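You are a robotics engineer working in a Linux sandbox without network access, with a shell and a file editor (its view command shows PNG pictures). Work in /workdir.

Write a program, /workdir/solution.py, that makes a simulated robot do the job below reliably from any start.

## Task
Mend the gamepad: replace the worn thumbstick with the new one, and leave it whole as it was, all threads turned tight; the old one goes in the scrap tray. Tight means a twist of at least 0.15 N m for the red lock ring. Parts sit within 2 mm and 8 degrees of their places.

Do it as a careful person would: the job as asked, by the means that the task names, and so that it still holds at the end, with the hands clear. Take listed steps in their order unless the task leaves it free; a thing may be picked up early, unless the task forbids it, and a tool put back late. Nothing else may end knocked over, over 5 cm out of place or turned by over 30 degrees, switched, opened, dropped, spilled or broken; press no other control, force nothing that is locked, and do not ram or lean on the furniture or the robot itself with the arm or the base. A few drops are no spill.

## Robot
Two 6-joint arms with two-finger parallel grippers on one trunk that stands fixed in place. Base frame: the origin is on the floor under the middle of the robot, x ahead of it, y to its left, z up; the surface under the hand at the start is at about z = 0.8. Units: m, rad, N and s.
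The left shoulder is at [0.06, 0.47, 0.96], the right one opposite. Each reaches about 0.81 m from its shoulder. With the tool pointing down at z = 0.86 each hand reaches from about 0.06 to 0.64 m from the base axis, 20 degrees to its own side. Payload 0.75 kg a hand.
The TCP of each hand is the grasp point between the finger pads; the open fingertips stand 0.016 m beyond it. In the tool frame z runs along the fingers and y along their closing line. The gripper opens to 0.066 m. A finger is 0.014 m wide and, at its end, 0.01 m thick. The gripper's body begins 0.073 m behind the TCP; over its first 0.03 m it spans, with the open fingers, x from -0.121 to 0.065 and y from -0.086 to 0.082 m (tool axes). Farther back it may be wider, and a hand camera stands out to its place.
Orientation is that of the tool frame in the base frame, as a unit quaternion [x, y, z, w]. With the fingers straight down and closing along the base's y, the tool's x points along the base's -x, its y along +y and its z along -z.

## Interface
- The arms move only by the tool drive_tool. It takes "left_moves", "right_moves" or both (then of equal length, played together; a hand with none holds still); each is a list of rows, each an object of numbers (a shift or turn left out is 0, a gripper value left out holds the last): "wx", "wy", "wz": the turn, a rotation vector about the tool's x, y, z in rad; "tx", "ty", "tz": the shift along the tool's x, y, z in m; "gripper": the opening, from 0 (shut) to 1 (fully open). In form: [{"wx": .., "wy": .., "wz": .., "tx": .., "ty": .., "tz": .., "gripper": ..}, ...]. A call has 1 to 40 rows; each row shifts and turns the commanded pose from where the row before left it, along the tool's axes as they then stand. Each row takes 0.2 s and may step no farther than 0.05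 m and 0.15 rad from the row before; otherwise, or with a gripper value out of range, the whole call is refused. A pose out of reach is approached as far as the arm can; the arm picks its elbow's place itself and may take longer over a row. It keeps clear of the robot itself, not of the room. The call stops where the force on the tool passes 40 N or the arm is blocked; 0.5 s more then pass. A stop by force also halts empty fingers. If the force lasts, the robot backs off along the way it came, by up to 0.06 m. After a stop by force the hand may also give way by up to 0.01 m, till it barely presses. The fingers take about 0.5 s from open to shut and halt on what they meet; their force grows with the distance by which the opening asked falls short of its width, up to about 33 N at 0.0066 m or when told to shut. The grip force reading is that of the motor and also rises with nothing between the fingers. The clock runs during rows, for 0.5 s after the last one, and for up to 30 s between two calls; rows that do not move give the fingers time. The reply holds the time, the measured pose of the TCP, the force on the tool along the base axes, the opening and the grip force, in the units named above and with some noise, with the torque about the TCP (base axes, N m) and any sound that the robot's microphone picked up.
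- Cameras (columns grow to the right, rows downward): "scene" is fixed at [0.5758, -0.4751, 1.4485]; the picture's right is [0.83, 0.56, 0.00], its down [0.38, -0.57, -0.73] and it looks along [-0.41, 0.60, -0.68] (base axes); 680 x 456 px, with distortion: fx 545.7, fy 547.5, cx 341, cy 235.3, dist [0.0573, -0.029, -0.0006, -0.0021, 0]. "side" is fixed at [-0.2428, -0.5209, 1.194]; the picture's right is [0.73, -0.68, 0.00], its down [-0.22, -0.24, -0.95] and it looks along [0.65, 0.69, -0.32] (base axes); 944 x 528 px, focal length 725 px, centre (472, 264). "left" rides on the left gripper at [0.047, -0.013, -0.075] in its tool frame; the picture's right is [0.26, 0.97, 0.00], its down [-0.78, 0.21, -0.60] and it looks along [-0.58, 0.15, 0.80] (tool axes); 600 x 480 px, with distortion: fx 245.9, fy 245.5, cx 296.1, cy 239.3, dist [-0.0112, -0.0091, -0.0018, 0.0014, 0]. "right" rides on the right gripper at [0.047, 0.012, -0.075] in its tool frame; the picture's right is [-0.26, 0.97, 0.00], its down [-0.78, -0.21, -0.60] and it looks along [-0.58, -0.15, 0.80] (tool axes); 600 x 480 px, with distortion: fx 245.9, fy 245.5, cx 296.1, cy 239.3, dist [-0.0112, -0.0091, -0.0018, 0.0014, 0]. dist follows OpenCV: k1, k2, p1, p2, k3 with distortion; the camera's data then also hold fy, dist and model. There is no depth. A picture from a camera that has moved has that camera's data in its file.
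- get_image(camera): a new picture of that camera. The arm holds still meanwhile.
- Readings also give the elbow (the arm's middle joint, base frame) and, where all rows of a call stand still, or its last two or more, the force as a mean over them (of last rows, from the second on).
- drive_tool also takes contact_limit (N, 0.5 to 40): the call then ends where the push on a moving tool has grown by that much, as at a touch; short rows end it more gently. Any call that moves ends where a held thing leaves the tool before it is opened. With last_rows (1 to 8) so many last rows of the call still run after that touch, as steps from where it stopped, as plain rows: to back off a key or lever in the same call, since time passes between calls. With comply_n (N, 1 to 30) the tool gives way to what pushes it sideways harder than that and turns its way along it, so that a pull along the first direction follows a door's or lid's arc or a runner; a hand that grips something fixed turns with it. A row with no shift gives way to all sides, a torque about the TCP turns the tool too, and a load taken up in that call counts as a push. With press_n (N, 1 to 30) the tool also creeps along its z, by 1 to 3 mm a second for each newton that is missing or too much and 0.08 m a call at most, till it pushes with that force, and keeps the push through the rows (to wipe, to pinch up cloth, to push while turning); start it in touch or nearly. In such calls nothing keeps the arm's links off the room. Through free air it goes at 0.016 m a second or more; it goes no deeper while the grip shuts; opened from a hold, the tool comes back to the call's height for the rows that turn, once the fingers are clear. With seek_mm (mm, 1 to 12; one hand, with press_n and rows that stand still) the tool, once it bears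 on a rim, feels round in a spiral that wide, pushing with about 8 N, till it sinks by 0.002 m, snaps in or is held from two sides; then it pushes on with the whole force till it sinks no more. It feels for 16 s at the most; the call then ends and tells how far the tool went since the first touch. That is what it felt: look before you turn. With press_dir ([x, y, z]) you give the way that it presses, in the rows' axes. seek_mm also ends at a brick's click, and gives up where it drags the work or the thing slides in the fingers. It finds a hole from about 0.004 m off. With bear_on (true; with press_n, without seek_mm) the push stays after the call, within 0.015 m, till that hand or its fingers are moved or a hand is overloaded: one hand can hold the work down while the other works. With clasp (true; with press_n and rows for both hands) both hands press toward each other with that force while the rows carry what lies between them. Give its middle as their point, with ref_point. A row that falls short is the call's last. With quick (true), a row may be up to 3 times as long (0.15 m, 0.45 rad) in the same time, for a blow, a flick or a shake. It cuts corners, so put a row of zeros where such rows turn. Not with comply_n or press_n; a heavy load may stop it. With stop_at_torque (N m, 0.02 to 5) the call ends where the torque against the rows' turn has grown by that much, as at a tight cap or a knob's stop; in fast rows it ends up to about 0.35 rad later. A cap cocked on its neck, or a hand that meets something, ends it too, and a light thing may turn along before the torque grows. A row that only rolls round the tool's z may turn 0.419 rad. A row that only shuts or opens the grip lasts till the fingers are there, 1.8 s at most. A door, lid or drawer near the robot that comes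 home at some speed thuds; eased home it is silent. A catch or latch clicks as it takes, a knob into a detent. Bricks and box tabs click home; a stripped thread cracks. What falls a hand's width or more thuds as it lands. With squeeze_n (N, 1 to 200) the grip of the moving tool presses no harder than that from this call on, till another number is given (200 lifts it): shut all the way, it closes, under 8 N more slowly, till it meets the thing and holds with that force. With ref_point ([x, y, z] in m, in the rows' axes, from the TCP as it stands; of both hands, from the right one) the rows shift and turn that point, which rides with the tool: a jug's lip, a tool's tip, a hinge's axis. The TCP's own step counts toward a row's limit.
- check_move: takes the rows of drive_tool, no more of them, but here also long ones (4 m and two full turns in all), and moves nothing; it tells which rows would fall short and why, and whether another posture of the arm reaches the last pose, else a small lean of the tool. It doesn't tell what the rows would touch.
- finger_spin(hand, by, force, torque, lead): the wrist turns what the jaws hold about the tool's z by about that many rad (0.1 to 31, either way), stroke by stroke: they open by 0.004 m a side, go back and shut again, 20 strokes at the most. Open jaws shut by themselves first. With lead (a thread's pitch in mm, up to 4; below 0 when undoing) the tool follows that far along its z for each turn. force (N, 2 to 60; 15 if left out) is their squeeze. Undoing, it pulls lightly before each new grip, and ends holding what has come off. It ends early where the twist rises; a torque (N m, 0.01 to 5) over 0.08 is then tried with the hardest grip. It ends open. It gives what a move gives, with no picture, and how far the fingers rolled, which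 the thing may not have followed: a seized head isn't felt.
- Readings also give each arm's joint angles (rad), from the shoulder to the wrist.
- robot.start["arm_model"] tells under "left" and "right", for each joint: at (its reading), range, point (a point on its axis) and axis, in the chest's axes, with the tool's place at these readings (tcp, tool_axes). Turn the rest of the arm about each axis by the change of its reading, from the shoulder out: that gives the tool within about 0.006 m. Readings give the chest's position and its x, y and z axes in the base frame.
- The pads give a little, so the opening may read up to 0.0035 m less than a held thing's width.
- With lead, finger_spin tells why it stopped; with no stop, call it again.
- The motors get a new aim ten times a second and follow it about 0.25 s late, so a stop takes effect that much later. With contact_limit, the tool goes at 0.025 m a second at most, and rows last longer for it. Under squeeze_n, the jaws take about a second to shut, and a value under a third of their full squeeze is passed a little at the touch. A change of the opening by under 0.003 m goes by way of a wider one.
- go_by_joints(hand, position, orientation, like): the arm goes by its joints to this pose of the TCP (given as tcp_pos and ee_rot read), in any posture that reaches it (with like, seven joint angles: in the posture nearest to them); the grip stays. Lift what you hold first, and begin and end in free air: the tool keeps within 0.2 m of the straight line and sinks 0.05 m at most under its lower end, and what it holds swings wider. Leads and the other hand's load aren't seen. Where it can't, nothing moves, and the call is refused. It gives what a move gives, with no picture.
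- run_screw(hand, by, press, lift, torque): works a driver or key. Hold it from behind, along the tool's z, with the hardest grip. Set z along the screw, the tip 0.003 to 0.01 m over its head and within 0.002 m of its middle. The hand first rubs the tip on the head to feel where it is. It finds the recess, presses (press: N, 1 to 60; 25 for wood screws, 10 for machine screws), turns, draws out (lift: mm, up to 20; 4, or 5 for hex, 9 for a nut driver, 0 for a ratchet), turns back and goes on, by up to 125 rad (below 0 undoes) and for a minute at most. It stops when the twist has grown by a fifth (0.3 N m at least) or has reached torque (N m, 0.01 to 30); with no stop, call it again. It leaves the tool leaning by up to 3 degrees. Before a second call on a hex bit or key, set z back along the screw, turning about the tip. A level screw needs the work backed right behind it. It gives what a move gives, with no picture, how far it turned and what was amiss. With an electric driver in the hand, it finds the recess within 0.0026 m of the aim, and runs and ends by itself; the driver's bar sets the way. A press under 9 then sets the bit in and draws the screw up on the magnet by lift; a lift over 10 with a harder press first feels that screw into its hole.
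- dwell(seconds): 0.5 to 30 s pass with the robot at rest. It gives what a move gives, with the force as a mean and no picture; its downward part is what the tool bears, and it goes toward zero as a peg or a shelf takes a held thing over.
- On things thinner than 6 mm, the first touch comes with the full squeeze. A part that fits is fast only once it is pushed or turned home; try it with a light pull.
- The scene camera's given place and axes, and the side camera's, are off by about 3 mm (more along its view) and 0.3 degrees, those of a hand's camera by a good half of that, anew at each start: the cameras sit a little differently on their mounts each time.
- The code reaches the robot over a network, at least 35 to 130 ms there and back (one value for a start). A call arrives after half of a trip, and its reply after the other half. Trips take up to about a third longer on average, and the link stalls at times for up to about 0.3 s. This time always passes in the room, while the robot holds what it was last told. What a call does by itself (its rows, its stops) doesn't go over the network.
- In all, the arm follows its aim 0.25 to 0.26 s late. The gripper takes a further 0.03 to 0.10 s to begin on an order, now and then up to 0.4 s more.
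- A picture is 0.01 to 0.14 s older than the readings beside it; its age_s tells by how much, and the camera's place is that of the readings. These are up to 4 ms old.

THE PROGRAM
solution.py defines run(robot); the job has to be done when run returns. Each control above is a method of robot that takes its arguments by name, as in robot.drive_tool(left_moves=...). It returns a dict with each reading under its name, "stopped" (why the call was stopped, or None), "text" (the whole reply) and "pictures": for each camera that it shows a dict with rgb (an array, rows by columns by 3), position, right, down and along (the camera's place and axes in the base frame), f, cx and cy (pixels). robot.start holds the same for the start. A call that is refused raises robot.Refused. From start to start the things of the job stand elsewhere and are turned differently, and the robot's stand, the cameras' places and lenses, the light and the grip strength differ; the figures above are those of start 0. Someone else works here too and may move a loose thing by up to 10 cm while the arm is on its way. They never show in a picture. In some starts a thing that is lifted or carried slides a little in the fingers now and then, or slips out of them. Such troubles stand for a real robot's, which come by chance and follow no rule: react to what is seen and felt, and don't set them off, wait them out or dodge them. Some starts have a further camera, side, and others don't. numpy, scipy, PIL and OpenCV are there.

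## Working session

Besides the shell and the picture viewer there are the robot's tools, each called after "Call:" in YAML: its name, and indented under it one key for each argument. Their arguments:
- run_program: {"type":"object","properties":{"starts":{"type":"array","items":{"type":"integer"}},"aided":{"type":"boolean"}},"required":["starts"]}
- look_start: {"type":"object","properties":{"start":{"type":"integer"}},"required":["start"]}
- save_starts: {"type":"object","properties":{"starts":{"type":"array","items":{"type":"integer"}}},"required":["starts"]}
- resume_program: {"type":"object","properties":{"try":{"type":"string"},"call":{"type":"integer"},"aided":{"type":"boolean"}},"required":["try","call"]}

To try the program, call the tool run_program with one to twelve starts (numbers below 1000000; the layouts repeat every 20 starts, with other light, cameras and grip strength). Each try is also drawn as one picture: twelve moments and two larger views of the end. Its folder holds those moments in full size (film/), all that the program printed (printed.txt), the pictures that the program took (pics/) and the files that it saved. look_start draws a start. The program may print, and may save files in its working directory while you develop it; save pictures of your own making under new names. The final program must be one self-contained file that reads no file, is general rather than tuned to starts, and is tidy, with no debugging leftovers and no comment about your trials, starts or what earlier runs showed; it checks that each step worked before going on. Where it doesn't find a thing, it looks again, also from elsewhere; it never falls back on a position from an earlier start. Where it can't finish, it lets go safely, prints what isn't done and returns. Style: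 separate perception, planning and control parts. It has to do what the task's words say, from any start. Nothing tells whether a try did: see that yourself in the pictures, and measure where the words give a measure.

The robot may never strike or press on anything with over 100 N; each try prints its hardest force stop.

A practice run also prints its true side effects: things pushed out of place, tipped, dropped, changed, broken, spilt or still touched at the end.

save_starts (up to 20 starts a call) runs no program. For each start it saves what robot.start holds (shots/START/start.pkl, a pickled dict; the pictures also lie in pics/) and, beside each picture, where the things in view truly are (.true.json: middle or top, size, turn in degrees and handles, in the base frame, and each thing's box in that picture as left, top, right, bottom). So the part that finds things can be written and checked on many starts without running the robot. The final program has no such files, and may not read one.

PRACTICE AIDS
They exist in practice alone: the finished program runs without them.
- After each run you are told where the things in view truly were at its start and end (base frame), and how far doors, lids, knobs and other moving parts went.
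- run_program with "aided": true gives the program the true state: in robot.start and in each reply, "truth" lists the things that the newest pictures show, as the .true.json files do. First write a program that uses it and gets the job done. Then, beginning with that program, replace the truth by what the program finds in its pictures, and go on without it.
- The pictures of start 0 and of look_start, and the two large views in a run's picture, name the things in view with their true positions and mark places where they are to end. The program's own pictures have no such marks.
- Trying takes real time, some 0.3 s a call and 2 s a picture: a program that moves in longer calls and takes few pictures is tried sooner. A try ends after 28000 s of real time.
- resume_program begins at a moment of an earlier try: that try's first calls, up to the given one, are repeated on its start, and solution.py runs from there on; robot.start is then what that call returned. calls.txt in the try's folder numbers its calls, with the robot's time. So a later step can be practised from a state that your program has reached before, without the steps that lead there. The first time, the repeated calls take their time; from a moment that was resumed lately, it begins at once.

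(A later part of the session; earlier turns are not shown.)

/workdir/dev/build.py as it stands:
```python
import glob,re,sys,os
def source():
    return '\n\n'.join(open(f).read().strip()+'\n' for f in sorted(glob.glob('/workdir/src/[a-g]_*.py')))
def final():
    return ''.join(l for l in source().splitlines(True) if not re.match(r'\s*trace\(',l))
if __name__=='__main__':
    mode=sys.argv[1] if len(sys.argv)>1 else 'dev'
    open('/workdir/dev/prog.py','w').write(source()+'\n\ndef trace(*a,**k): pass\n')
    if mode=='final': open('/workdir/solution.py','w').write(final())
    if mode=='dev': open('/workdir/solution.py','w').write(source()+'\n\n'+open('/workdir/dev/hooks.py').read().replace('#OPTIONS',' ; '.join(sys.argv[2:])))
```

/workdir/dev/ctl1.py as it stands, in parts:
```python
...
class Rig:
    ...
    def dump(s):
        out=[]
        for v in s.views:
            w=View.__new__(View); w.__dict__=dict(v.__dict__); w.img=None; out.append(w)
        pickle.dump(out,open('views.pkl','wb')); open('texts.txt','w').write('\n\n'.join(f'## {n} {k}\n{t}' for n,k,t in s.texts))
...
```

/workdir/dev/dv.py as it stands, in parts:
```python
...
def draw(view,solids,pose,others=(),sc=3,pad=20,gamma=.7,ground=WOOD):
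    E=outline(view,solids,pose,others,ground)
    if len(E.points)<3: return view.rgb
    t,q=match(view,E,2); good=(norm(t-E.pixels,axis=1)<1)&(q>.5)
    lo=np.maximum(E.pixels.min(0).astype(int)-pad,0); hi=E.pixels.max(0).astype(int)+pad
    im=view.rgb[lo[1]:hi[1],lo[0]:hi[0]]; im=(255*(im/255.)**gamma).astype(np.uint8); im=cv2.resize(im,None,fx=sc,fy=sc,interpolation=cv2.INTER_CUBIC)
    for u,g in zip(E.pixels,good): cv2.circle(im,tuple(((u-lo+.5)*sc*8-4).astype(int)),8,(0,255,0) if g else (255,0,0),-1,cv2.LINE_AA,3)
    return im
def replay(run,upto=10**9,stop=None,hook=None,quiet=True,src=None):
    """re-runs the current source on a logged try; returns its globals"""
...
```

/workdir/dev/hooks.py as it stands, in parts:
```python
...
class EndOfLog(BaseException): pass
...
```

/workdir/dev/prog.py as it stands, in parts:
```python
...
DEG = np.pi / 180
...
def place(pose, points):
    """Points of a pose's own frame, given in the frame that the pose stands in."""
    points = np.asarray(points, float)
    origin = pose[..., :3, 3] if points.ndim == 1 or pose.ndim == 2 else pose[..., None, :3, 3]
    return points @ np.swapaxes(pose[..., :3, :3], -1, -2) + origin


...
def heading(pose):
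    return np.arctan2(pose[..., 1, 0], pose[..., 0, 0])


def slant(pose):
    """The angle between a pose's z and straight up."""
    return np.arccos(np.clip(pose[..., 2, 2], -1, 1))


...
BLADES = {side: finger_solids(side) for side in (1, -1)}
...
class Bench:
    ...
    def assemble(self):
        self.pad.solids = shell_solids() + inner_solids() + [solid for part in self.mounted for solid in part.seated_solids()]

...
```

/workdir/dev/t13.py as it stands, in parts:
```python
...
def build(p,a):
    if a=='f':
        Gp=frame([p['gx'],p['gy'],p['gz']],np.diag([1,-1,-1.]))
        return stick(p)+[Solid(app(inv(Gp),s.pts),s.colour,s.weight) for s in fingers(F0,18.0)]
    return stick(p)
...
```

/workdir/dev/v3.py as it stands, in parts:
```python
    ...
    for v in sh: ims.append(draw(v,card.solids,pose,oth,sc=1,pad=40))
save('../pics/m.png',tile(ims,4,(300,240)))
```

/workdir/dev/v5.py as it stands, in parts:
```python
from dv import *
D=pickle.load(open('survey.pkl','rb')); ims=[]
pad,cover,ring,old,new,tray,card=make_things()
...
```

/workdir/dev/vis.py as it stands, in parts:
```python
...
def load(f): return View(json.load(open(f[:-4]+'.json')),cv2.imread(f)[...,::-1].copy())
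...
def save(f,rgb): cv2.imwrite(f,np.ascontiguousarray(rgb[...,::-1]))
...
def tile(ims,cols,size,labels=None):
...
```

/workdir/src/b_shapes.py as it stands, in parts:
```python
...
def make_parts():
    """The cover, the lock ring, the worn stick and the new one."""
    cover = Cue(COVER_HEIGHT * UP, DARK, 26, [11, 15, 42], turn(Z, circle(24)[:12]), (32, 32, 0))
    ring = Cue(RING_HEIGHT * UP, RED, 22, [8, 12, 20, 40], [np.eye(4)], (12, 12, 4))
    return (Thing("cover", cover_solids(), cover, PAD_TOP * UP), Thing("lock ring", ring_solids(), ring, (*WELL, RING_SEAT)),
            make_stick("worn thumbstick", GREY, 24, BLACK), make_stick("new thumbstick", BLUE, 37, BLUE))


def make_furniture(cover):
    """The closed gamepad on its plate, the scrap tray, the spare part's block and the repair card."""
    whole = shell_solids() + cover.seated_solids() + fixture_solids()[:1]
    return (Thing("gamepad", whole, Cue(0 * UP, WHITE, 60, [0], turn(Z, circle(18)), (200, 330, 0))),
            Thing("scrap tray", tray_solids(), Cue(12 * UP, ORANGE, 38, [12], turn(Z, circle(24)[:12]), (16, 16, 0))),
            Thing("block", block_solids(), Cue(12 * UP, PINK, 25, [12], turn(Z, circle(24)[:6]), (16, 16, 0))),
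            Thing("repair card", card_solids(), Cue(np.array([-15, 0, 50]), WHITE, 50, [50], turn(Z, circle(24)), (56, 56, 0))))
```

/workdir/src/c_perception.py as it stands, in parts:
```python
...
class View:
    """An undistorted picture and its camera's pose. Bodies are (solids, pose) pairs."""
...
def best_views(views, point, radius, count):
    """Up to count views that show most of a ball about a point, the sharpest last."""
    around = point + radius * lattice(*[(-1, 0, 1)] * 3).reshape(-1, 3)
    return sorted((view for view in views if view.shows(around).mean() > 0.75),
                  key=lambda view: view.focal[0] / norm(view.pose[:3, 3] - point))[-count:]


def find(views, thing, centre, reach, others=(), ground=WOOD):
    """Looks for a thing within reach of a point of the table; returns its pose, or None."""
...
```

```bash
        """Notes the bare table; whatever else is on it, besides the bodies, is given a height."""
        table = cv2.fillConvexPoly(np.zeros(bare.shape, np.uint8), cv2.convexHull(cv2.findNonZero(np.uint8(bare))), 1)
        known = ndimage.binary_dilation(self.heights(bodies) > 0, iterations=4)
        clutter = ndimage.binary_opening(ndimage.binary_erosion(table, iterations=5) & ~bare & ~known, np.ones((3, 3)))
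        self.unknown = height * clutter
        self.bare = ndimage.binary_erosion(table, iterations=9) & ~clutter

    def furnish(self, bodies):
        self.tops = np.maximum(self.unknown, self.heights(bodies))
        self.field = self.STEP * ndimage.distance_transform_edt(self.axes[2] + self.STEP / 2 > self.tops[..., None])

    def distance(self, points):
        """The distance of points from the things on the table; the table itself is not counted."""
        return self.field[self.cells(points)] - self.STEP / 2 + np.maximum(0, points[..., 2] - self.HIGH[2])

    def free_places(self, thing):
        """Poses in which a thing can rest on bare table, and costs that favour room near the gamepad."""
        space = self.STEP * ndimage.distance_transform_edt(self.bare & (self.tops == 0))
        poses = (frame(self.floor[::4, ::4][space[::4, ::4] > 20])[:, None] @ turn(Z, circle(8))).reshape(-1, 4, 4)
        gaps = space[self.cells(place(poses, np.vstack([thing.points[::5], thing.points[::9] / 2])))[:2]].min(-1)
        costs = norm(poses[:, :2, 3] - WELL, axis=1) / 150 + np.maximum(0, 30 - gaps) / 15
        return poses[gaps > 10], costs[gaps > 10]
'''
open('src/d_planning.py','w').write(s)
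E
cat > src/e_control.py <<'E'
# ======================================================================================
# Control
# ======================================================================================

JOINT_STIFFNESS = 1e3 * np.array([43, 265, 227, 10.4, 37, 10.4])    # N mm / rad
ROLL = np.eye(6)[5]
SQUEEZE = 30.0
BLADES = {side: finger_solids(side) for side in (1, -1)}


def as_rows(poses):
    """Rows for drive_tool that lead through the poses, each short enough to be accepted."""
    rows = []
    for here, there in zip(poses, poses[1:]):
        step = untwist(inv(here) @ there)
        count = int(max(norm(step[:3]) / 48, norm(step[3:]) / 0.147)) + 1
        for k in range(count):
            part = untwist(inv(twist(step * k / count)) @ twist(step * (k + 1) / count))
            rows.append(dict(zip(("tx", "ty", "tz", "wx", "wy", "wz"), map(float, part * np.repeat([1e-3, 1], 3)))))
    return rows


def camera_pose(picture):
    return from_axes(picture["position"], [picture["right"], picture["down"], picture["along"]])


class Stopped(Trouble):
    """The robot ended a move early."""


class Arm:
    """Moves one arm in the world frame, making up for its soft and sticky joints."""

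    def __init__(self, rig, side):
        start = rig.robot.start
        self.rig, self.side, self.linkage = rig, side, Linkage(start, side)
        self.read(start)
        self.command, self.goal = self.q, self.q            # the aim of the motors, and what it is meant to bring
        self.bias = np.array([0, -10, 2, 3, -2, 3]) * 1e-3  # how far the aim leads a joint at rest ...
        self.play = np.array([2.5, 12, 6, 1, 2, 2]) * 1e-3  # ... and how much more to get it going
        self.way = np.zeros(6)                              # the side of that play which the aim is on
        self.thing, self.held = None, np.eye(4)             # what the hand carries, and its pose in the hand
        self.gains = 1.0
        self.given_mount = inv(self.linkage.start_pose) @ camera_pose(start["pictures"][side])
        self.mount = self.fit_mount(start["pictures"][side])

    # ---- readings and pictures

    def read(self, reply):
        pose = frame(1e3 * np.array(reply[self.side + "_tcp_pos"]), Rotation.from_quat(reply[self.side + "_ee_rot"]).as_matrix())
        self.q = self.linkage.read_joints(pose, np.array(reply[self.side + "_joint angles"])[JOINTS])
        self.opening = 1e3 * reply[self.side + "_opening"]

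    @property
    def pose(self):
        return self.linkage.pose(self.q)

    def fingers(self):
        return [(solids, frame((0, side * self.opening / 2, 0))) for side, solids in BLADES.items()]

    def fit_mount(self, picture):
        """The camera's true place on the hand, found from the outlines of the fingers."""
        blades = [solid.shifted(pose[:3, 3]) for solids, pose in self.fingers() for solid in solids]
        found = fit([View(picture, self.given_mount)], blades, np.eye(4), (2, 2, 2, 0.003, 0.003, 0.003),
                    pivot=self.given_mount, reach=12)
        return inv(found.pose) @ self.given_mount

    def photograph(self):
        picture = self.rig.robot.get_image(camera=self.side)["pictures"][self.side]
        self.q = self.linkage.read_joints(camera_pose(picture) @ inv(self.given_mount), self.q)
        view = View(picture, self.pose @ self.mount, self.gains)
        view.add_fingers([(solids, inv(self.mount) @ pose) for solids, pose in self.fingers()])
        trace("view", view, self)
        return view

    # ---- motion

    def follow(self, path, force=None, **options):
        """Leads the joints along a path. With a force, the tool is in touch at the end and pushes so."""
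        path = np.array(path)
        if force is not None:
            path += np.linspace(0, 1, len(path) + 1)[1:, None] ** 2 * force * self.linkage.jacobian(path[-1])[2] / JOINT_STIFFNESS
        commands, before = [self.command], self.q if force is None else self.goal
        for q in path:
            self.way = np.clip(self.way + (q - before) / 1e-3, -1, 1)
            commands.append(q + self.bias + self.play * self.way)
            before = q
        self.command, self.goal = commands[-1], path[-1]
        rows = as_rows(self.linkage.read_pose(np.array(commands)))
        for first in range(0, len(rows), 40):
            stopped = self.rig.drive(self, rows[first:first + 40], **options)
            trace("move", self, force, stopped)
            if stopped:
                self.command, self.goal, self.way = self.q, self.q, np.zeros(6)
                raise Stopped(stopped)
        if force is None:
            short = self.goal - self.q
            self.bias += 0.6 * short
            self.play = np.clip(self.play + 0.15 * np.clip(short, -0.004, 0.004) * self.way, 5e-4, 0.02)

    def line(self, pose, force=None, pace=12.0):
        """Moves straight to a pose, by pace mm a row; force is upward, in N."""
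        here = self.pose
        step = untwist(inv(here) @ pose)
        count = int(max(norm(step[:3]) / pace, norm(step[3:]) / 0.12)) + 1
        path = self.linkage.solve(np.array([here @ twist(step * (k + 1) / count) for k in range(count)]))
        self.follow(np.unwrap(np.vstack([self.q, path]), axis=0)[1:], force)

    def miss(self, pose):
        """How far the fingertips are from where a pose puts them; height counts less."""
        return norm((place(self.pose, FINGERTIP) - place(pose, FINGERTIP)) * (1, 1, 0.6))

    def settle(self, pose, within=0.6, tries=5, pace=12.0):
        """Moves straight to a pose in free air and corrects until the tool is there."""
        for _ in range(tries):
            self.line(pose, pace=pace)
            if self.miss(pose) < within:
                break

    def press(self, pose, force):
        """Comes down on something at a pose and raises the push step by step; ends early at a sound."""
        self.settle(raised(pose, 4))
        self.rig.heard = ""
        self.line(pose, force=-2, pace=2)
        for push in np.r_[np.arange(4, force, 4), force, force]:
            if not self.rig.heard:
                self.line(raised(pose, self.pose[2, 3] - pose[2, 3]), force=-push)

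    def roll(self, angle, force=None, **options):
        """Turns the wrist alone; a positive angle is clockwise, seen from the wrist."""
        share = np.linspace(0, 1, int(abs(angle) / 0.14) + 2)[1:, None]
        self.follow(self.q + share * angle * self.linkage.sense * ROLL, force, **options)

    def wring(self, wanted):
        """Turns on in small steps until the wrist lags by what a twist (N m) takes; returns the twist."""
        for _ in range(12):
            self.follow([self.goal + 0.04 * self.linkage.sense * ROLL], force=0)
            felt = (self.goal - self.q) @ ROLL * self.linkage.sense * JOINT_STIFFNESS[5] / 1e3
            trace("note", "twist", felt)
            if felt > wanted:
                break
        self.follow([self.q], force=0)
        return felt

    def set_opening(self, width):
        self.rig.drive(self, [{"gripper": float(np.clip(width / FULL_OPENING, 0, 1))}, {"tz": 0.0}], squeeze_n=SQUEEZE)
        trace("move", self, 0, "")

    def grip(self, width):
        self.set_opening(0)
        if abs(self.opening - width + 1) > 4:
            raise Trouble(f"the fingers shut to {self.opening:.0f} mm instead of {width:.0f}")

    def release(self):
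        self.thing = None
        self.set_opening(self.opening + 13)

    # ---- clearance and travel

    def gaps(self, q, opening, load=np.zeros((0, 3))):
        """How near postures come to anything on the table or to the other arm, and to the table itself.

        The farther a point of the hand is from the fingertips, the more room it is allowed.
        """
        hand = hand_points(opening)
        points = self.linkage.surface(q, np.vstack([load, hand]))
        allowance = np.full(points.shape[-2], 10.0)
        allowance[:len(load) + len(hand)] = np.r_[np.zeros(len(load)), np.clip((FINGERTIP[2] - hand[:, 2]) / 6, 0, 10)]
        other = self.rig.other(self)
        apart = cKDTree(other.linkage.surface(other.q, hand_points(other.opening))).query(points, distance_upper_bound=45)[0]
        return (np.minimum(self.rig.room.distance(points), apart - 4) - allowance).min(-1), (points[..., 2] - allowance).min(-1)

    def clearance(self, q):
        """The room left on a way with the load; the table counts as if low things stood all over it."""
        load = place(self.held, self.thing.points) if self.thing else np.zeros((0, 3))
        gap, height = self.gaps(q, self.opening, load)
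        return min(gap.min(), height.min() - 30)

    def cheapest(self, options, costs, opening, least=0.0):
        """The cost and the number of the best option, each a row of poses that must be reachable and clear."""
        q = self.linkage.solve(options)
        strain = np.maximum(self.linkage.strain(options), self.linkage.strain(raised(options, 45)))
        costs = costs + (strain + 0.6 * lean_of(options) ** 2).sum(1) \
            + 0.05 * abs(np.diff(q, axis=1, prepend=np.tile(self.q, (len(q), 1, 1)))).max(-1).sum(1)
        order, best = np.argsort(costs), (np.inf, None)
        for chunk in np.array_split(order, len(order) // 50 + 1):
            if not len(chunk) or costs[chunk[0]] >= best[0]:
                break
            gap, height = self.gaps(q[chunk], opening)
            totals = costs[chunk] + np.where((gap > least) & (height > 0), np.maximum(0, least + 10 - gap) / 8, np.inf).sum(1)
            best = min(best, (totals.min(), chunk[totals.argmin()]), key=lambda item: item[0])
        return best

    def choose(self, poses, costs, opening, least=0.0):
        number = self.cheapest(poses[:, None], costs, opening, least)[1]
        if number is None:
            raise Trouble(f"the {self.side} arm has no clear way to the place")
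        return number

    def above(self, pose, least=30):
        """The lowest pose straight over a given one from which the arm can travel."""
        for height in np.arange(least, least + 61, 6.0):
            if self.clearance(self.linkage.solve(raised(pose, height))) > 14:
                break
        return raised(pose, height)

    def rise(self):
        self.line(self.above(self.pose, 0))

    def travel(self, pose):
        """Goes to a pose through free air by the joints, in an arc as high as it needs to be."""
        goal, routes = self.linkage.solve(pose), []
        count = int(max(abs(goal - self.q).max() / 0.125, norm(pose[:3, 3] - self.pose[:3, 3]) / (20 if self.thing else 35))) + 2
        share = np.linspace(0, 1, count + 1)[1:, None]
        wanted = min(20, self.clearance(self.q), self.clearance(goal)) - 3
        for arc in (0, 0.03, 0.06, 0.1, 0.2, 0.35, 0.5):
            even = share if arc == 0 else (1 - np.cos(np.pi * share)) / 2
            path = self.q + even * (goal - self.q) - arc * np.sin(np.pi * share) * np.eye(6)[1]
            routes.append((self.clearance(path), path))
            if routes[-1][0] >= wanted:
                break
        self.follow(max(routes, key=lambda route: route[0])[1])

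    def park(self):
        pose = self.linkage.base @ frame(self.linkage.root[:3, 3] * (1, 0.85, 1) + (180, 0, 90)) @ DOWN
        if norm(pose[:3, 3] - self.pose[:3, 3]) > 60:
            self.travel(pose)


class Rig:
    """Both arms, the room they work in, and what the microphone has picked up."""

    def __init__(self, robot):
        self.robot, self.room, self.heard = robot, Room(), ""
        self.left, self.right = self.arms = Arm(self, "left"), Arm(self, "right")

    def other(self, arm):
        return self.right if arm is self.left else self.left

    def drive(self, arm, rows, **options):
        """Plays rows with one arm; returns why they were stopped, if they were."""
        reply = self.robot.drive_tool(**{arm.side + "_moves": rows}, **options)
        for each in self.arms:
            each.read(reply)
        self.heard += str(reply.get("heard") or "")
        return reply["stopped"]
E
cat > src/f_job.py <<'E'
# ======================================================================================
# The job
# ======================================================================================

TABLE_HEIGHT = 800.0
# From where each hand surveys the table: a point, the camera's bearing and elevation, the distance.
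STATIONS = {
    "left": [((0, 80, 0), 90, 70, 230), ((0, 40, 0), 180, 70, 270), ((30, 40, 0), 0, 75, 270), ((10, -30, 0), -90, 70, 190)],
    "right": [((0, -40, 0), -120, 60, 190), ((0, -150, 0), 180, 70, 270), ((0, -170, 0), -90, 75, 240), ((0, -130, 0), 0, 75, 270)]}


class Bench:
    """What is known of the things on the table, and the looking that keeps it true."""

    def __init__(self, rig):
        self.rig = rig
        self.cover, self.ring, self.worn, self.new = make_parts()
        self.pad, self.tray, self.block, self.card = make_furniture(self.cover)
        self.fixture = fixture_solids(), np.eye(4)
        self.mounted, self.loose = [self.worn, self.ring, self.cover], [self.card, self.tray, self.block, self.new]

    def bodies(self, without=None):
        return [self.fixture] + [thing.body for thing in [self.pad] + self.loose if thing is not without and not thing.lost]

    def furnish(self, without=None):
        """Brings the room up to date. The gamepad goes in a little low, since fingers work right over it."""
        carried = [arm.thing for arm in self.rig.arms]
        bodies = [thing.body for thing in self.loose if not thing.lost and thing is not without and thing not in carried]
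        self.rig.room.furnish([self.fixture, (self.pad.solids, raised(self.pad.pose, -4)), *bodies])

    def mount(self, part):
        """From now on a part counts as a piece of the gamepad."""
        self.loose.remove(part)
        self.mounted.append(part)
        self.assemble()

    def unmount(self, part):
        if part in self.mounted:
            self.mounted.remove(part)
            self.loose.append(part)
            part.pose, part.lost = self.pad.pose @ part.seat, False
            self.assemble()

    def assemble(self):
        self.pad.solids = shell_solids() + inner_solids() + [solid for part in self.mounted for solid in part.seated_solids()]

    def offset(self, part):
        """A part's distance from the axis of its seat, its height over the seat and its tilt."""
        local = inv(self.pad.pose @ part.seat) @ part.pose
        shift = place(local, part.middle) - part.middle
        return norm(shift[:2]), shift[2], slant(local)

    def at_seat(self, part):
        aside, height, tilt = self.offset(part)
        return aside < 5 and height < 10 and tilt < 15 * DEG

    # ---- the first look round

    def locate_pad(self):
        """Finds the gamepad in a picture of the start and lays the world frame under it."""
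        pictures, pad = self.rig.robot.start["pictures"], self.pad
        for name in ("scene", "side", "left", "right"):
            if name in pictures:
                view = View(pictures[name], camera_pose(pictures[name]))
                pose = search([view], pad, np.array([400, 60, TABLE_HEIGHT]), pad.cue.stances, pad.cue.span)[1]
                found = fit([view], pad.solids, pose, (10, 10, 3, 0.01, 0.01, 0.2))
                if found.quality > 0.5:
                    base = inv(frame(found.pose[:3, 3]) @ turn(Z, heading(found.pose)))
                    for arm in self.rig.arms:
                        arm.linkage.base = base
                    view.pose, pad.lost = base @ view.pose, False
                    return view
        raise Trouble("the gamepad was not found")

    def calibrate(self, arm):
        """Looks at the gamepad from the arm's stations to learn where the arm truly is; returns the views."""
        pad, shots, sightings = self.pad, [], []
        for station in STATIONS[arm.side]:
            view, pose = self.look(arm, *station), np.eye(4)
            if len(sightings) < 2:
                pose = search([view], pad, np.zeros(3), turn(Z, np.array([-0.12, 0, 0.12])), (48, 48, 0))[1]
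            found = settle_fit([view], pad.solids, pose, (15, 15, 15, 0.1, 0.1, 0.1), reach=10)
            shots.append((view, arm.q))
            if found.quality > CLEAR_FIT:
                sightings.append((arm.q, inv(found.pose) @ arm.pose))
                miss = arm.linkage.calibrate(sightings)
                trace("note", arm.side, "pad", found.quality, untwist(found.pose) * np.repeat([1, 1e3], 3), "miss", miss)
        if len(sightings) < 2:
            raise Trouble(f"the {arm.side} hand did not see the gamepad")
        for view, q in shots:
            view.pose = arm.linkage.pose(q) @ arm.mount
            view.balance()
        arm.gains = np.median([view.gains * np.ones(3) for view, q in shots], 0)
        return [view for view, q in shots]

    def survey(self):
        first = self.locate_pad()
        first.balance()
        views = [first] + self.calibrate(self.rig.right) + self.calibrate(self.rig.left)
        self.assemble()
        for thing in self.loose:
            self.discover(views, thing, np.zeros(3), 330)
        room = self.rig.room
        room.chart(bare_table(views, room.floor), self.bodies(), room.TALL if self.card.lost else room.SHORT)
        self.furnish()

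    # ---- keeping track

    def look(self, arm, point, bearing, elevation, distance):
        """A picture of a point from about the given direction."""
        self.rig.other(arm).park()
        extra = np.repeat([0, 30, 60, 100], len(tool_poses(point)))
        poses = np.tile(tool_poses(point), (4, 1, 1)) @ frame(-(distance + extra)[:, None] * UP)
        toward = place(poses, arm.mount[:3, 3]) - point
        wish = place(turn(Z, bearing * DEG) @ turn(Y, -elevation * DEG), (1, 0, 0))
        off = np.arccos(np.clip(toward @ wish / norm(toward, axis=1), -1, 1))
        arm.travel(poses[arm.choose(poses, 2 * off + extra / 60, arm.opening, 10)])
        return arm.photograph()

    def discover(self, views, thing, centre, reach):
        pose = find(views, thing, centre, reach, self.bodies(thing))
        if pose is not None:
            thing.pose, thing.lost = pose, False
        return pose is not None

    def seek(self, thing):
        """Looks for a lost thing about its last place, then all over the table."""
        centre = thing.pose[:3, 3] * (1, 1, 0)
        arm = self.rig.left if place(inv(self.rig.left.linkage.base), centre)[1] > -20 else self.rig.right
        views = [self.look(arm, centre, bearing, 65, 140) for bearing in (90, 180, -90)]
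        if not self.discover(views, thing, centre, 140):
            views += [self.look(arm, point, bearing + 45, elevation, distance - 40)
                      for arm in self.rig.arms for point, bearing, elevation, distance in STATIONS[arm.side]]
            if not self.discover(views, thing, np.zeros(3), 330):
                raise Trouble(f"the {thing.name} was not found")
        self.furnish()

    def sight(self, arm, *things):
        """Takes a picture and finds in it anew what the hand holds and the given things."""
        view = arm.photograph()
        if arm.thing:
            arm.thing.pose = arm.pose @ arm.held
            pose = refit(view, arm.thing, (3, 1, 3, 0.03, 0.12, 0.06), arm.pose @ frame(FINGERTIP), self.bodies(arm.thing))
            if pose is None:
                raise Trouble(f"the {arm.thing.name} is not seen between the fingers")
            arm.thing.pose, arm.held = pose, inv(arm.pose) @ pose
        for thing in things:
            spread = (3, 3, 2, 0.02, 0.02, 0.06) if thing in (self.pad, self.tray) else (3, 3, 2, 0.04, 0.04, 0.15)
            pose = refit(view, thing, spread, frame(place(thing.pose, thing.middle)), self.bodies(thing))
            if pose is None:
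                thing.lost = thing is not self.pad
                raise Trouble(f"the {thing.name} is not where it was")
            thing.pose = pose
        return view


# How a part is brought down: the heights over its place at which it is lined up, the one at which it rests.
Descent = namedtuple("Descent", "stops rest")
STROKE = 4.4              # one turn of the wrist on the ring
TIGHT = 0.27              # N m, with a margin over what is asked


class Job:
    def __init__(self, robot):
        self.rig = Rig(robot)
        self.bench = bench = Bench(self.rig)
        self.pad, self.cover, self.ring, self.worn, self.new = bench.pad, bench.cover, bench.ring, bench.worn, bench.new
        self.grips = {self.cover: upright_grips([np.pi / 2, -np.pi / 2], 2 * COVER_RADIUS),
                      self.ring: upright_grips(circle(12), 2 * RING_RADIUS),
                      self.worn: stick_grips(False), self.new: stick_grips(False)}
        self.descents = {self.cover: Descent((27, 11), 1.0), self.ring: Descent((22, 7), 3.5), self.new: Descent((15,), 4.5)}

    @property
    def worker(self):
        """The arm that stands best over the gamepad."""
        return min(self.rig.arms, key=lambda arm: norm(place(arm.linkage.base, arm.linkage.root[:3, 3])[:2]))

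    # ---- picking and placing

    def plan(self, thing, grips, places, costs, arms):
        """The arm and the grip that best suit both where a thing is and the places it may go to."""
        self.bench.furnish(thing)
        puts = places[:, None] @ grips.poses
        options = np.stack([np.broadcast_to(thing.pose @ grips.poses, puts.shape), puts], 2).reshape(-1, 2, 4, 4)
        costs = (grips.costs + (costs * np.ones(len(places)))[:, None]).ravel()
        cost, number, arm = min(((*arm.cheapest(options, costs, grips.width + 13), arm) for arm in arms), key=lambda item: item[0])
        self.bench.furnish()
        if number is None:
            raise Trouble(f"no hand can take hold of the {thing.name}")
        trace("note", "plan", thing.name, arm.side, cost, options[number, 0], options[number, 1])
        return arm, grips.poses[number % len(grips.poses)]

    def take_hold(self, arm, thing, grip, width):
        """Brings the open fingers down about a thing, looking twice on the way, and shuts them."""
        watched = (self.pad, thing) if self.bench.at_seat(thing) else (thing,)
        arm.set_opening(FULL_OPENING)
        arm.travel(arm.above(thing.pose @ grip, 35))
        self.bench.sight(arm, *watched)
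        arm.settle(raised(thing.pose @ grip, 25), 1.5)
        self.bench.sight(arm, *watched)
        arm.set_opening(width + 13)
        self.close_on(arm, thing.pose @ grip, width)

    def close_on(self, arm, pose, width):
        arm.settle(raised(pose, 12), 1.0)
        arm.line(pose, pace=4)
        if arm.miss(pose) > 4:
            raise Trouble("something is in the way of the fingers")
        if arm.miss(pose) > 0.8:
            arm.settle(pose, 0.8, 2)
        arm.grip(width)

    def pick(self, arm, thing, grip, width):
        """Takes a thing and lifts it, making sure that the gamepad does not come along."""
        self.take_hold(arm, thing, grip, width)
        start, seated = arm.pose, self.bench.at_seat(thing)
        arm.thing, arm.held = thing, inv(grip)
        self.bench.furnish()
        if seated:
            arm.line(raised(start, 8), force=2, pace=2)
            self.bench.sight(arm, self.pad)
            trace("truth", thing.name)
            if self.pad.pose[2, 3] > 3 or self.bench.offset(thing)[1] < 4.5:
                arm.line(start, force=0, pace=2)
                thing.pose, self.pad.pose = arm.pose @ arm.held, raised(self.pad.pose, -self.pad.pose[2, 3])
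                arm.release()
                raise Trouble(f"the {thing.name} did not come free")
            centred = thing.pose.copy()
            centred[:2, 3] = (self.pad.pose @ thing.seat)[:2, 3]
            arm.settle(centred @ inv(arm.held), 0.7, 2)
            start = centred @ inv(arm.held)
        arm.line(raised(start, 20), pace=3)
        arm.rise()

    def fetch(self, thing, places, costs):
        """The arm that holds a thing, after picking it up if need be."""
        arm = next((arm for arm in self.rig.arms if arm.thing is thing), None)
        if arm is None:
            grips = self.grips[thing]
            arm, grip = self.plan(thing, grips, places, costs, self.rig.arms)
            self.rig.other(arm).park()
            self.pick(arm, thing, grip, grips.width)
        return arm

    def put(self, arm, base, places, costs, descent, within=0.5):
        """Sets the held thing down at the best of some places, given on a base or else on the table."""
        thing, watched = arm.thing, [base] if base else []

        def goal(local, height):
            return raised((base.pose if base else np.eye(4)) @ local, height) @ inv(arm.held)

        self.bench.sight(arm)
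        local = places[arm.choose(goal(places, descent.rest), costs, arm.opening + 13, -2)]
        arm.travel(arm.above(goal(local, 0)))
        self.bench.sight(arm, *watched)
        for height in descent.stops:
            for _ in range(4):
                arm.settle(goal(local, height), within, pace=3 if height < descent.stops[0] else 10)
                self.bench.sight(arm, *watched)
                if arm.miss(goal(local, height)) < 1.3 * within:
                    break
        trace("truth", thing.name)
        arm.line(goal(local, descent.rest), force=-2, pace=2)
        thing.pose = arm.pose @ arm.held
        arm.release()
        arm.line(raised(arm.pose, 25), pace=6)
        self.bench.furnish()
        trace("truth", thing.name)

    def set_aside(self, thing):
        """Lays a thing on a free part of the table."""
        self.bench.furnish(thing)
        places, costs = self.rig.room.free_places(thing)
        arm = self.fetch(thing, places[np.argsort(costs)[:1500]], np.sort(costs)[:1500])
        self.put(arm, None, places, costs, Descent((8,), -0.5), 1.5)
        self.bench.sight(arm, thing)
        arm.rise()

    def is_aside(self, thing):
        on_table = place(thing.pose, thing.points)[:, 2].min() < 8
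        return on_table and all(arm.thing is not thing for arm in self.rig.arms)

    def set_in(self, part, spins, costs=0.0):
        """Brings a part to its seat and lets it rest there."""
        places = part.seat @ turn(Z, spins)
        arm = self.fetch(part, raised(self.pad.pose @ places, self.descents[part].rest), costs)
        self.put(arm, self.pad, places, costs, self.descents[part])
        self.bench.sight(arm, self.pad, part)
        trace("note", "offset", *self.bench.offset(part))
        arm.rise()
        if not self.bench.at_seat(part):
            raise Trouble(f"the {part.name} missed its seat")

    def push_home(self, part, point, spins, force):
        """Presses a part into its seat with the shut fingers; tells whether it clicked."""
        arm = self.worker
        self.rig.other(arm).park()
        poses = turn(Z, heading(self.pad.pose) + spins) @ DOWN @ frame(-FINGERTIP)
        pose = poses[arm.choose(frame(place(part.pose, point) + 25 * UP) @ poses, 0.0, 0)]
        arm.set_opening(FULL_OPENING)
        arm.travel(arm.above(frame(place(part.pose, point)) @ pose, 20))
        self.bench.sight(arm, self.pad, part)
        arm.set_opening(0)
        arm.press(frame(place(part.pose, point)) @ pose, force)
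        clicked = bool(self.rig.heard)
        part.pose = raised(part.pose, place(arm.pose, FINGERTIP)[2] - place(part.pose, point)[2])
        trace("note", "pressed", *self.bench.offset(part))
        arm.line(raised(arm.pose, 20))
        arm.set_opening(FULL_OPENING)
        self.bench.sight(arm, self.pad, part)
        trace("note", "offset", *self.bench.offset(part))
        trace("truth", part.name)
        arm.rise()
        return clicked

    # ---- the ring and the worn stick

    def turn_ring(self, angle, torque=None):
        """One stroke of the wrist on the ring. Returns the twist if it came up against the torque."""
        arm, felt = self.worker, None
        self.rig.other(arm).park()

        def grip():
            aside, height, _ = self.bench.offset(self.ring)
            pose = frame(place(self.pad.pose, (*WELL, RING_SEAT + max(height, 0) + TIP_HEIGHT + FINGERTIP[2]))) @ DOWN
            return pose @ turn(Z, -angle / 2 - arm.linkage.sense * arm.linkage.solve(pose)[5])

        arm.set_opening(2 * RING_RADIUS + 12)
        if norm(arm.pose[:3, 3] - grip()[:3, 3]) < 25:
            arm.roll(-angle / 2 - arm.linkage.sense * arm.q[5])
        else:
            arm.travel(arm.above(grip()))
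            self.bench.sight(arm, self.pad, self.ring)
        arm.settle(raised(grip(), 14), 1.5)
        self.bench.sight(arm, self.pad, self.ring)
        trace("note", "offset", *self.bench.offset(self.ring))
        self.close_on(arm, grip(), 2 * RING_RADIUS)
        try:
            arm.roll(angle, force=-3 * np.sign(angle), **({"stop_at_torque": torque} if torque else {}))
        except Stopped as reason:
            if "torque" not in str(reason):
                raise
            felt = arm.wring(TIGHT)
        arm.release()
        arm.line(raised(arm.pose, 14))
        trace("truth", self.ring.name)
        return felt

    def hold_down(self, arm):
        """Leans on the gamepad's shell with the shut fingers, on the arm's own side and well clear of the keys."""
        point = np.array([-13, 54 if arm is self.rig.left else -52, PAD_TOP])
        stances = tool_poses((0, 0, 0), (40, 50)) @ frame(-FINGERTIP)
        stances = frame(-place(stances, hand_points(0))[..., 2].min(-1)[:, None] * UP) @ stances
        poses = frame(place(self.pad.pose, point)) @ stances
        away = norm(place(backed(poses, 100), FINGERTIP)[:, :2] - WELL, axis=1)
        stance = stances[arm.choose(poses, -away / 30, 0)]
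        self.rig.other(arm).park()
        arm.set_opening(FULL_OPENING)
        arm.travel(arm.above(frame(place(self.pad.pose, point)) @ stance))
        self.bench.sight(arm, self.pad)
        arm.set_opening(0)
        arm.press(frame(place(self.pad.pose, point)) @ stance, 16)

    # ---- the steps

    def remove_cover(self):
        self.bench.unmount(self.cover)
        if not self.is_aside(self.cover):
            self.set_aside(self.cover)

    def remove_ring(self):
        strokes = 4 if self.ring in self.bench.mounted else 1
        self.bench.unmount(self.ring)
        if self.bench.at_seat(self.ring) and not self.worker.thing:
            for _ in range(strokes):
                self.turn_ring(-STROKE)
            self.worker.rise()
        if not self.is_aside(self.ring):
            self.set_aside(self.ring)

    def pull_stick(self):
        worn, grips = self.worn, stick_grips(True)
        self.bench.unmount(worn)
        if self.bench.at_seat(worn) and all(arm.thing is None for arm in self.rig.arms):
            places, costs = tray_places(worn)
            places = self.bench.tray.pose @ places
            puller = self.plan(worn, grips, places, costs, self.rig.arms)[0]
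            holder = self.rig.other(puller)
            self.hold_down(holder)
            self.pick(puller, worn, self.plan(worn, grips, places, costs, [puller])[1], grips.width)
            holder.line(raised(holder.pose, 10), pace=4)
            holder.line(backed(holder.pose, 60))
            holder.park()

    def scrap_stick(self):
        worn, tray = self.worn, self.bench.tray
        self.pull_stick()
        places, costs = tray_places(worn)
        arm = self.fetch(worn, tray.pose @ places, costs)
        self.put(arm, tray, places, costs, Descent((10,), 0.0), 2.5)
        arm.rise()
        arm.set_opening(FULL_OPENING)
        view = self.bench.sight(arm, tray)
        self.bench.loose.remove(worn)

    def plug_stick(self):
        new, spins = self.new, circle(4)
        costs = np.zeros(4)
        if self.bench.at_seat(new) and all(arm.thing is None for arm in self.rig.arms):
            costs[abs(wrapped(spins - heading(inv(self.pad.pose) @ new.pose), np.pi)) < np.pi / 4] = np.inf
        self.set_in(new, spins, costs)
        self.push_home(new, STICK_HEIGHT * UP, circle(12), 16)
        if self.bench.offset(new)[1] > 2:
            raise Trouble("the new thumbstick did not go in")
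        self.bench.mount(new)

    def screw_ring(self):
        ring = self.ring
        self.set_in(ring, circle(12))
        for _ in range(8):
            felt = self.turn_ring(STROKE, 0.12)
            if felt is not None and felt > TIGHT:
                break
        self.bench.sight(self.worker, self.pad, ring)
        self.worker.rise()
        trace("note", "offset", *self.bench.offset(ring))
        self.bench.mount(ring)

    def close_cover(self):
        cover = self.cover
        self.set_in(cover, np.zeros(1))
        self.push_home(cover, np.array([0, 2, COVER_HEIGHT]), np.array([np.pi / 2, -np.pi / 2]), 24)
        self.bench.mount(cover)

    # ---- the whole

    def recover(self):
        """After trouble: frees the hands that carry nothing, lifts them, and finds what is lost."""
        for arm in self.rig.arms:
            thing = arm.thing
            if thing and arm.opening < self.grips[thing].width - 6:
                thing.pose, thing.lost, arm.thing = arm.pose @ arm.held, True, None
            if not arm.thing and arm.opening > 5:
                arm.release()
            arm.rise()
        for thing in (self.bench.tray, self.cover, self.ring, self.worn, self.new):
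            if thing.lost and thing in self.bench.loose:
                self.bench.seek(thing)

    def attempt(self, step, tries=6):
        for number in range(tries):
            try:
                if number:
                    self.recover()
                return step()
            except Trouble as trouble:
                print(f"{step.__name__.replace('_', ' ')}: {trouble}")
                trace("note", "TROUBLE", trouble)
        raise Trouble("too many tries")

    def run(self):
        self.bench.survey()
        for step in (self.remove_cover, self.remove_ring, self.scrap_stick, self.plug_stick, self.screw_ring, self.close_cover):
            trace("stage", step.__name__)
            self.attempt(step, 3)
        trace("stage", "end")
        for arm in self.rig.arms:
            arm.park()


def run(robot):
    job = Job(robot)
    trace("job", job)
    job.run()
E
python - <<'E'
s=open('/workdir/dev/hooks.py').read()
s=s.replace("f'push{np.array(force)}'","f'push{force:.0f}'")
s=s.replace("t=_L.truth.get(a[0]);","t=_L.truth.get({'cover':'black oval cover','lock ring':'red lock ring','gamepad':'white gamepad'}.get(a[0],a[0]));")
open('/workdir/dev/hooks.py','w').write(s)
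E
python dev/build.py dev STOP="'scrap_stick'"; python -c "import solution"
```

```text
(no output)
```

```bash
cd /workdir/dev; cat > v6.py <<'E'
from dv import *
t=time.time()
g=replay('024_start2'); print(g['out'][-3000:]); print(time.time()-t)
J=g['_J']; R=J.rig.room
im=cv2.applyColorMap(np.uint8(np.clip(R.tops*2,0,255)),cv2.COLORMAP_TURBO)[...,::-1].copy(); im[(R.tops==0)&R.bare]=(230,230,230)
save('../pics/m.png',cv2.resize(im[::-1,::-1],None,fx=3,fy=3,interpolation=cv2.INTER_NEAREST))
E
python v6.py
```

```text
1    l [-70.  301.8 254.1] h0 l1 err [-2.  -0.2  2.6]  F [ 3.9 -1.9  3.1] op65.8 
2 REPLAY DIFFERS at 2 drive_tool drive_tool
2    r [  -0.6 -118.2  175.3] h27 l24 err [ 38.1 -11.3   1.8]  F [6.4 9.  0.1] op66.3 
3  pic right
3 right pad 0.82 [  3.3   9.7  14.5  53.4  39.  -54.4] miss 0.05
4    r [ -57.8 -149.5  263.8] h0 l12 err [-1.7  0.5 -0.3]  F [ 0.2  1.8 -3.3] op66.3 
5  pic right
5 right pad 0.86 [ 1.6  1.4  1.   7.1 -7.  -0.8] miss 0.21
6    r [  25.2 -213.6  235.3] h59 l12 err [ 0.3 -0.4  0.6]  F [7.5 6.9 2.2] op66.3 
7  pic right
7 right pad 0.92 [-0.5 -1.1 -0.9  0.6 -2.4 -1.5] miss 0.42
8    r [  28.5 -179.2  264.7] h-91 l12 err [ 0.5 -0.6  0.6]  F [-7.3 -7.9 -4. ] op66.3 
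9  pic right
9 right pad 0.96 [ 0.4 -1.4  0.8 -1.   3.8 -2.3] miss 0.68
10    r [ -69.1 -496.7  253.9] h0 l1 err [-1.9  0.2  2.4]  F [4.1 1.7 2.9] op66.3 
11    l [ 22.2 123.9 221.4] h-59 l12 err [-1.7  2.5 -3.5]  F [-4.8  4.4 -2.7] op65.8 
12  pic left
12 left pad 0.87 [  9.    2.2  -1.7  17.7 -10.3   5.4] miss 0.05
13    l [-57.3  37.1 262.1] h-31 l12 err [-1.2 -2.9 -2. ]  F [-1.   4.8 -1.7] op65.8 
14  pic left
14 left pad 0.89 [ 0.6 -2.3  1.  -8.2  1.2 -1.9] miss 0.46
15    l [ 80.7  69.8 264.7] h90 l12 err [ 22.6 -18.8   0.6]  F [-5.8  5.3 -3.4] op65.8 
16  pic left
16 left pad 0.74 [-0.8 -1.9  0.6 -1.9  0.5  0.1] miss 0.48
17    l [-12.8 -66.8 185.6] h90 l12 err [-22.8 -36.8  -4.4]  F [-5.8 11.7 -4.1] op65.8 
18  pic left
18 left pad 0.89 [ 0.1 -0.1 -0.6 -1.1  1.8 -0.2] miss 0.47
18 find repair card 0.64 0.70 [  81.2 -210.4    0.3] h-2.2 s0.1
18 find scrap tray 0.66 0.64 [ -29.4 -246.7   -0.4] h-0.0 s0.0
18 find block 0.64 0.85 [ -37.7 -151.8    0.3] h-0.1 s0.0
18 find new thumbstick 0.54 0.24 [  20.3 -181.4    0.3] h106.9 s64.9
18 find new thumbstick 0.37 0.26 [ 12.4 220.5  -3.1] h-60.0 s68.1
18 find new thumbstick 0.45 0.21 [ 66.7 228.5  -0.8] h-115.1 s68.8
18 find new thumbstick 0.44 0.21 [ 16.3 248.1   9.3] h-137.6 s86.2
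18 ===== remove_cover
18 plan cover left 1.21 [ 0.   3.5 49.9] h-90.0 s180.0 [126.   45.5  18.8] h-90.0 s180.0

51.70241928100586
```

```bash
cd /workdir/dev; python build.py lib; cat > u2.py <<'E'
from dv import *
import build
D={}
src=build.source().replace("        self.assemble()\n        for thing in self.loose:","        self.assemble(); self.V=views; raise EndOfLog()\n        for thing in self.loose:")
for run in sorted(glob.glob('../runs/02[45]_*')):
    name=run.split('/')[-1]; i=int(name.split('start')[1]); g=replay(name,src=src); J=g['_J']; S=g['_L'].start; V=[]
    for w in J.bench.V:
        v=View.__new__(View); v.__dict__=dict(w.__dict__); v.fingers=[(BLADES[s],p) for s,(_,p) in zip((1,-1),w.fingers)]; V.append(v)
    T={t['name']:t for t in S['truth']}; c=np.r_[T['black oval cover']['centre'][:2],.8]
    for t in T.values():
        if 'centre' in t: t['p']=(np.array(t['centre'])-c)*1e3
    D[i]=(V,T)
pickle.dump(D,open('survey.pkl','wb'))
E
python u2.py; cat > u7.py <<'E'
from dv import *
prog.trace=lambda *a: print('(%.2f %.2f)'%a[3:5],end=' ')
D=pickle.load(open('survey.pkl','rb')); ims=[]
cover,ring,old,new=make_parts(); pad,tray,block,card=make_furniture(cover)
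for i,(V,T) in D.items():
    if len(sys.argv)>1 and str(i) not in sys.argv: continue
    oth=[(pad.solids,np.eye(4))]
    for th,nm in ((card,'repair card'),(tray,'scrap tray'),(block,'spare part block'),(new,'new thumbstick')):
        t=time.time(); f=find(V,th,np.zeros(3),330,oth); tr=T[nm]
        if f is None: print(i,nm,'NONE'); continue
        c=place(f,th.middle); th.pose=f
        print(i,(c-tr['p']).round(1),'yaw',round(heading(f)/DEG),tr['yaw']+90,'tilt',round(slant(f)/DEG),tr['tilt'],round(time.time()-t,1),end=' | ' if th is not new else '\n')
        if th is not new: oth.append(th.body)
        if th is new: ims+= ([draw(v,th.solids,th.pose,oth,sc=5,pad=10) for v in best_views(V,c,10,4)]+[np.zeros((9,9,3),np.uint8)]*4)[:4]
if ims: save('../pics/m.png',tile(ims,8,(230,230)))
E
python u7.py
```

```text
(0.52 0.42) (0.63 0.75) 15 [-1.5  0.1  0.3] yaw 0 -1.0 tilt 0 0 2.4 | (0.65 0.68) 15 [ 1.2  0.7 -0.3] yaw 0 0.0 tilt 0 0 0.9 | (0.54 0.70) (0.68 0.23) (0.19 0.47) (0.09 0.14) 15 [-0.3  0.5 -0.1] yaw 0 0.0 tilt 0 0 2.3 | (0.73 0.88) 15 [ 0.4  0.6 -2. ] yaw 57 146.0 tilt 1 0 6.1
(0.41 0.17) (0.49 0.82) 16 [0.  1.4 1.2] yaw 1 1.0 tilt 0 0 2.2 | (0.61 0.87) 16 [-0.   2.6 -0.5] yaw 1 1.0 tilt 0 0 0.7 | (0.55 0.76) 16 [ 0.2  0.2 -0.3] yaw 70 -21.0 tilt 0 0 0.7 | (0.35 0.23) (0.37 0.25) (0.32 0.28) (0.56 0.75) 16 [ 0.2  2.1 -0.7] yaw -159 67.0 tilt 88 90 18.3
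(0.65 0.76) 2 [-0.3 -0.6  0.2] yaw -2 -2.0 tilt 1 0 2.2 | (0.66 0.62) 2 [-2.6  1.1 -0.4] yaw 0 0.0 tilt 0 0 0.9 | (0.63 0.85) 2 [0.3 0.2 0.2] yaw 0 0.0 tilt 0 0 0.8 | (0.55 0.74) 2 [ 0.9 -0.1 -0.7] yaw -12 214.0 tilt 88 90 7.9
(0.44 0.22) (0.40 0.08) (0.56 0.21) 9 repair card NONE
(0.61 0.57) 9 [ 2.5 -0.9 -0.4] yaw 0 0.0 tilt 0 0 0.9 | (0.56 0.80) 9 [ 0.  -0.4 -0.2] yaw 0 0.0 tilt 0 0 0.8 | (0.71 0.87) 9 [-0.3 -0.4 -1.2] yaw 53 144.0 tilt 0 0 8.2
(0.70 0.70) 1 [-2.3  0.1  0.3] yaw 6 6.0 tilt 0 0 2.6 | (0.67 0.71) 1 [ 1.4  0.9 -0.2] yaw 0 0.0 tilt 0 0 1.2 | (0.58 0.79) 1 [ 0.   0.2 -0.3] yaw 0 0.0 tilt 0 0 1.1 | (0.70 0.75) 1 [ 0.2 -0.1 -0.7] yaw 55 -35.0 tilt 1 0 8.4
(0.49 0.46) (0.71 0.76) 17 [-2.1  0.7  0. ] yaw -3 -3.0 tilt 0 0 3.8 | (0.62 0.74) 17 [ 1.9  0.5 -0.5] yaw 0 0.0 tilt 0 0 1.2 | (0.54 0.82) 17 [ 0.5 -0.   0. ] yaw 0 0.0 tilt 0 0 1.1 | (0.72 0.90) 17 [ 0.5  0.1 -2.2] yaw 48 137.0 tilt 1 0 8.1
(0.62 0.45) (0.44 0.30) (0.30 0.08) 19 repair card NONE
(0.68 0.66) 19 [-0.2 -0.7 -0. ] yaw 0 0.0 tilt 0 0 1.1 | (0.50 0.66) (0.67 0.08) (0.28 0.01) 19 [1.6 0.3 0.3] yaw 85 -5.0 tilt 0 0 2.5 | (0.69 0.74) 19 [ 0.2  0.1 -0.2] yaw 101 -77.0 tilt 54 56 8.5
(0.68 0.69) 8 [-2.3  0.1  0.1] yaw 0 0.0 tilt 0 0 2.6 | (0.69 0.67) 8 [ 2.2  0.3 -0.5] yaw 0 0.0 tilt 0 0 1.2 | (0.27 0.71) (0.52 0.11) (0.11 0.13) (0.24 0.02) 8 spare part block NONE
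(0.74 0.89) 8 [ 0.  -0.3 -1.4] yaw 10 10.0 tilt 0 0 7.9Traceback (most recent call last):
  File "/workdir/dev/u2.py", line 7, in <module>
    for w in J.bench.V:
             ^^^^^^^^^
AttributeError: 'Bench' object has no attribute 'V'
```

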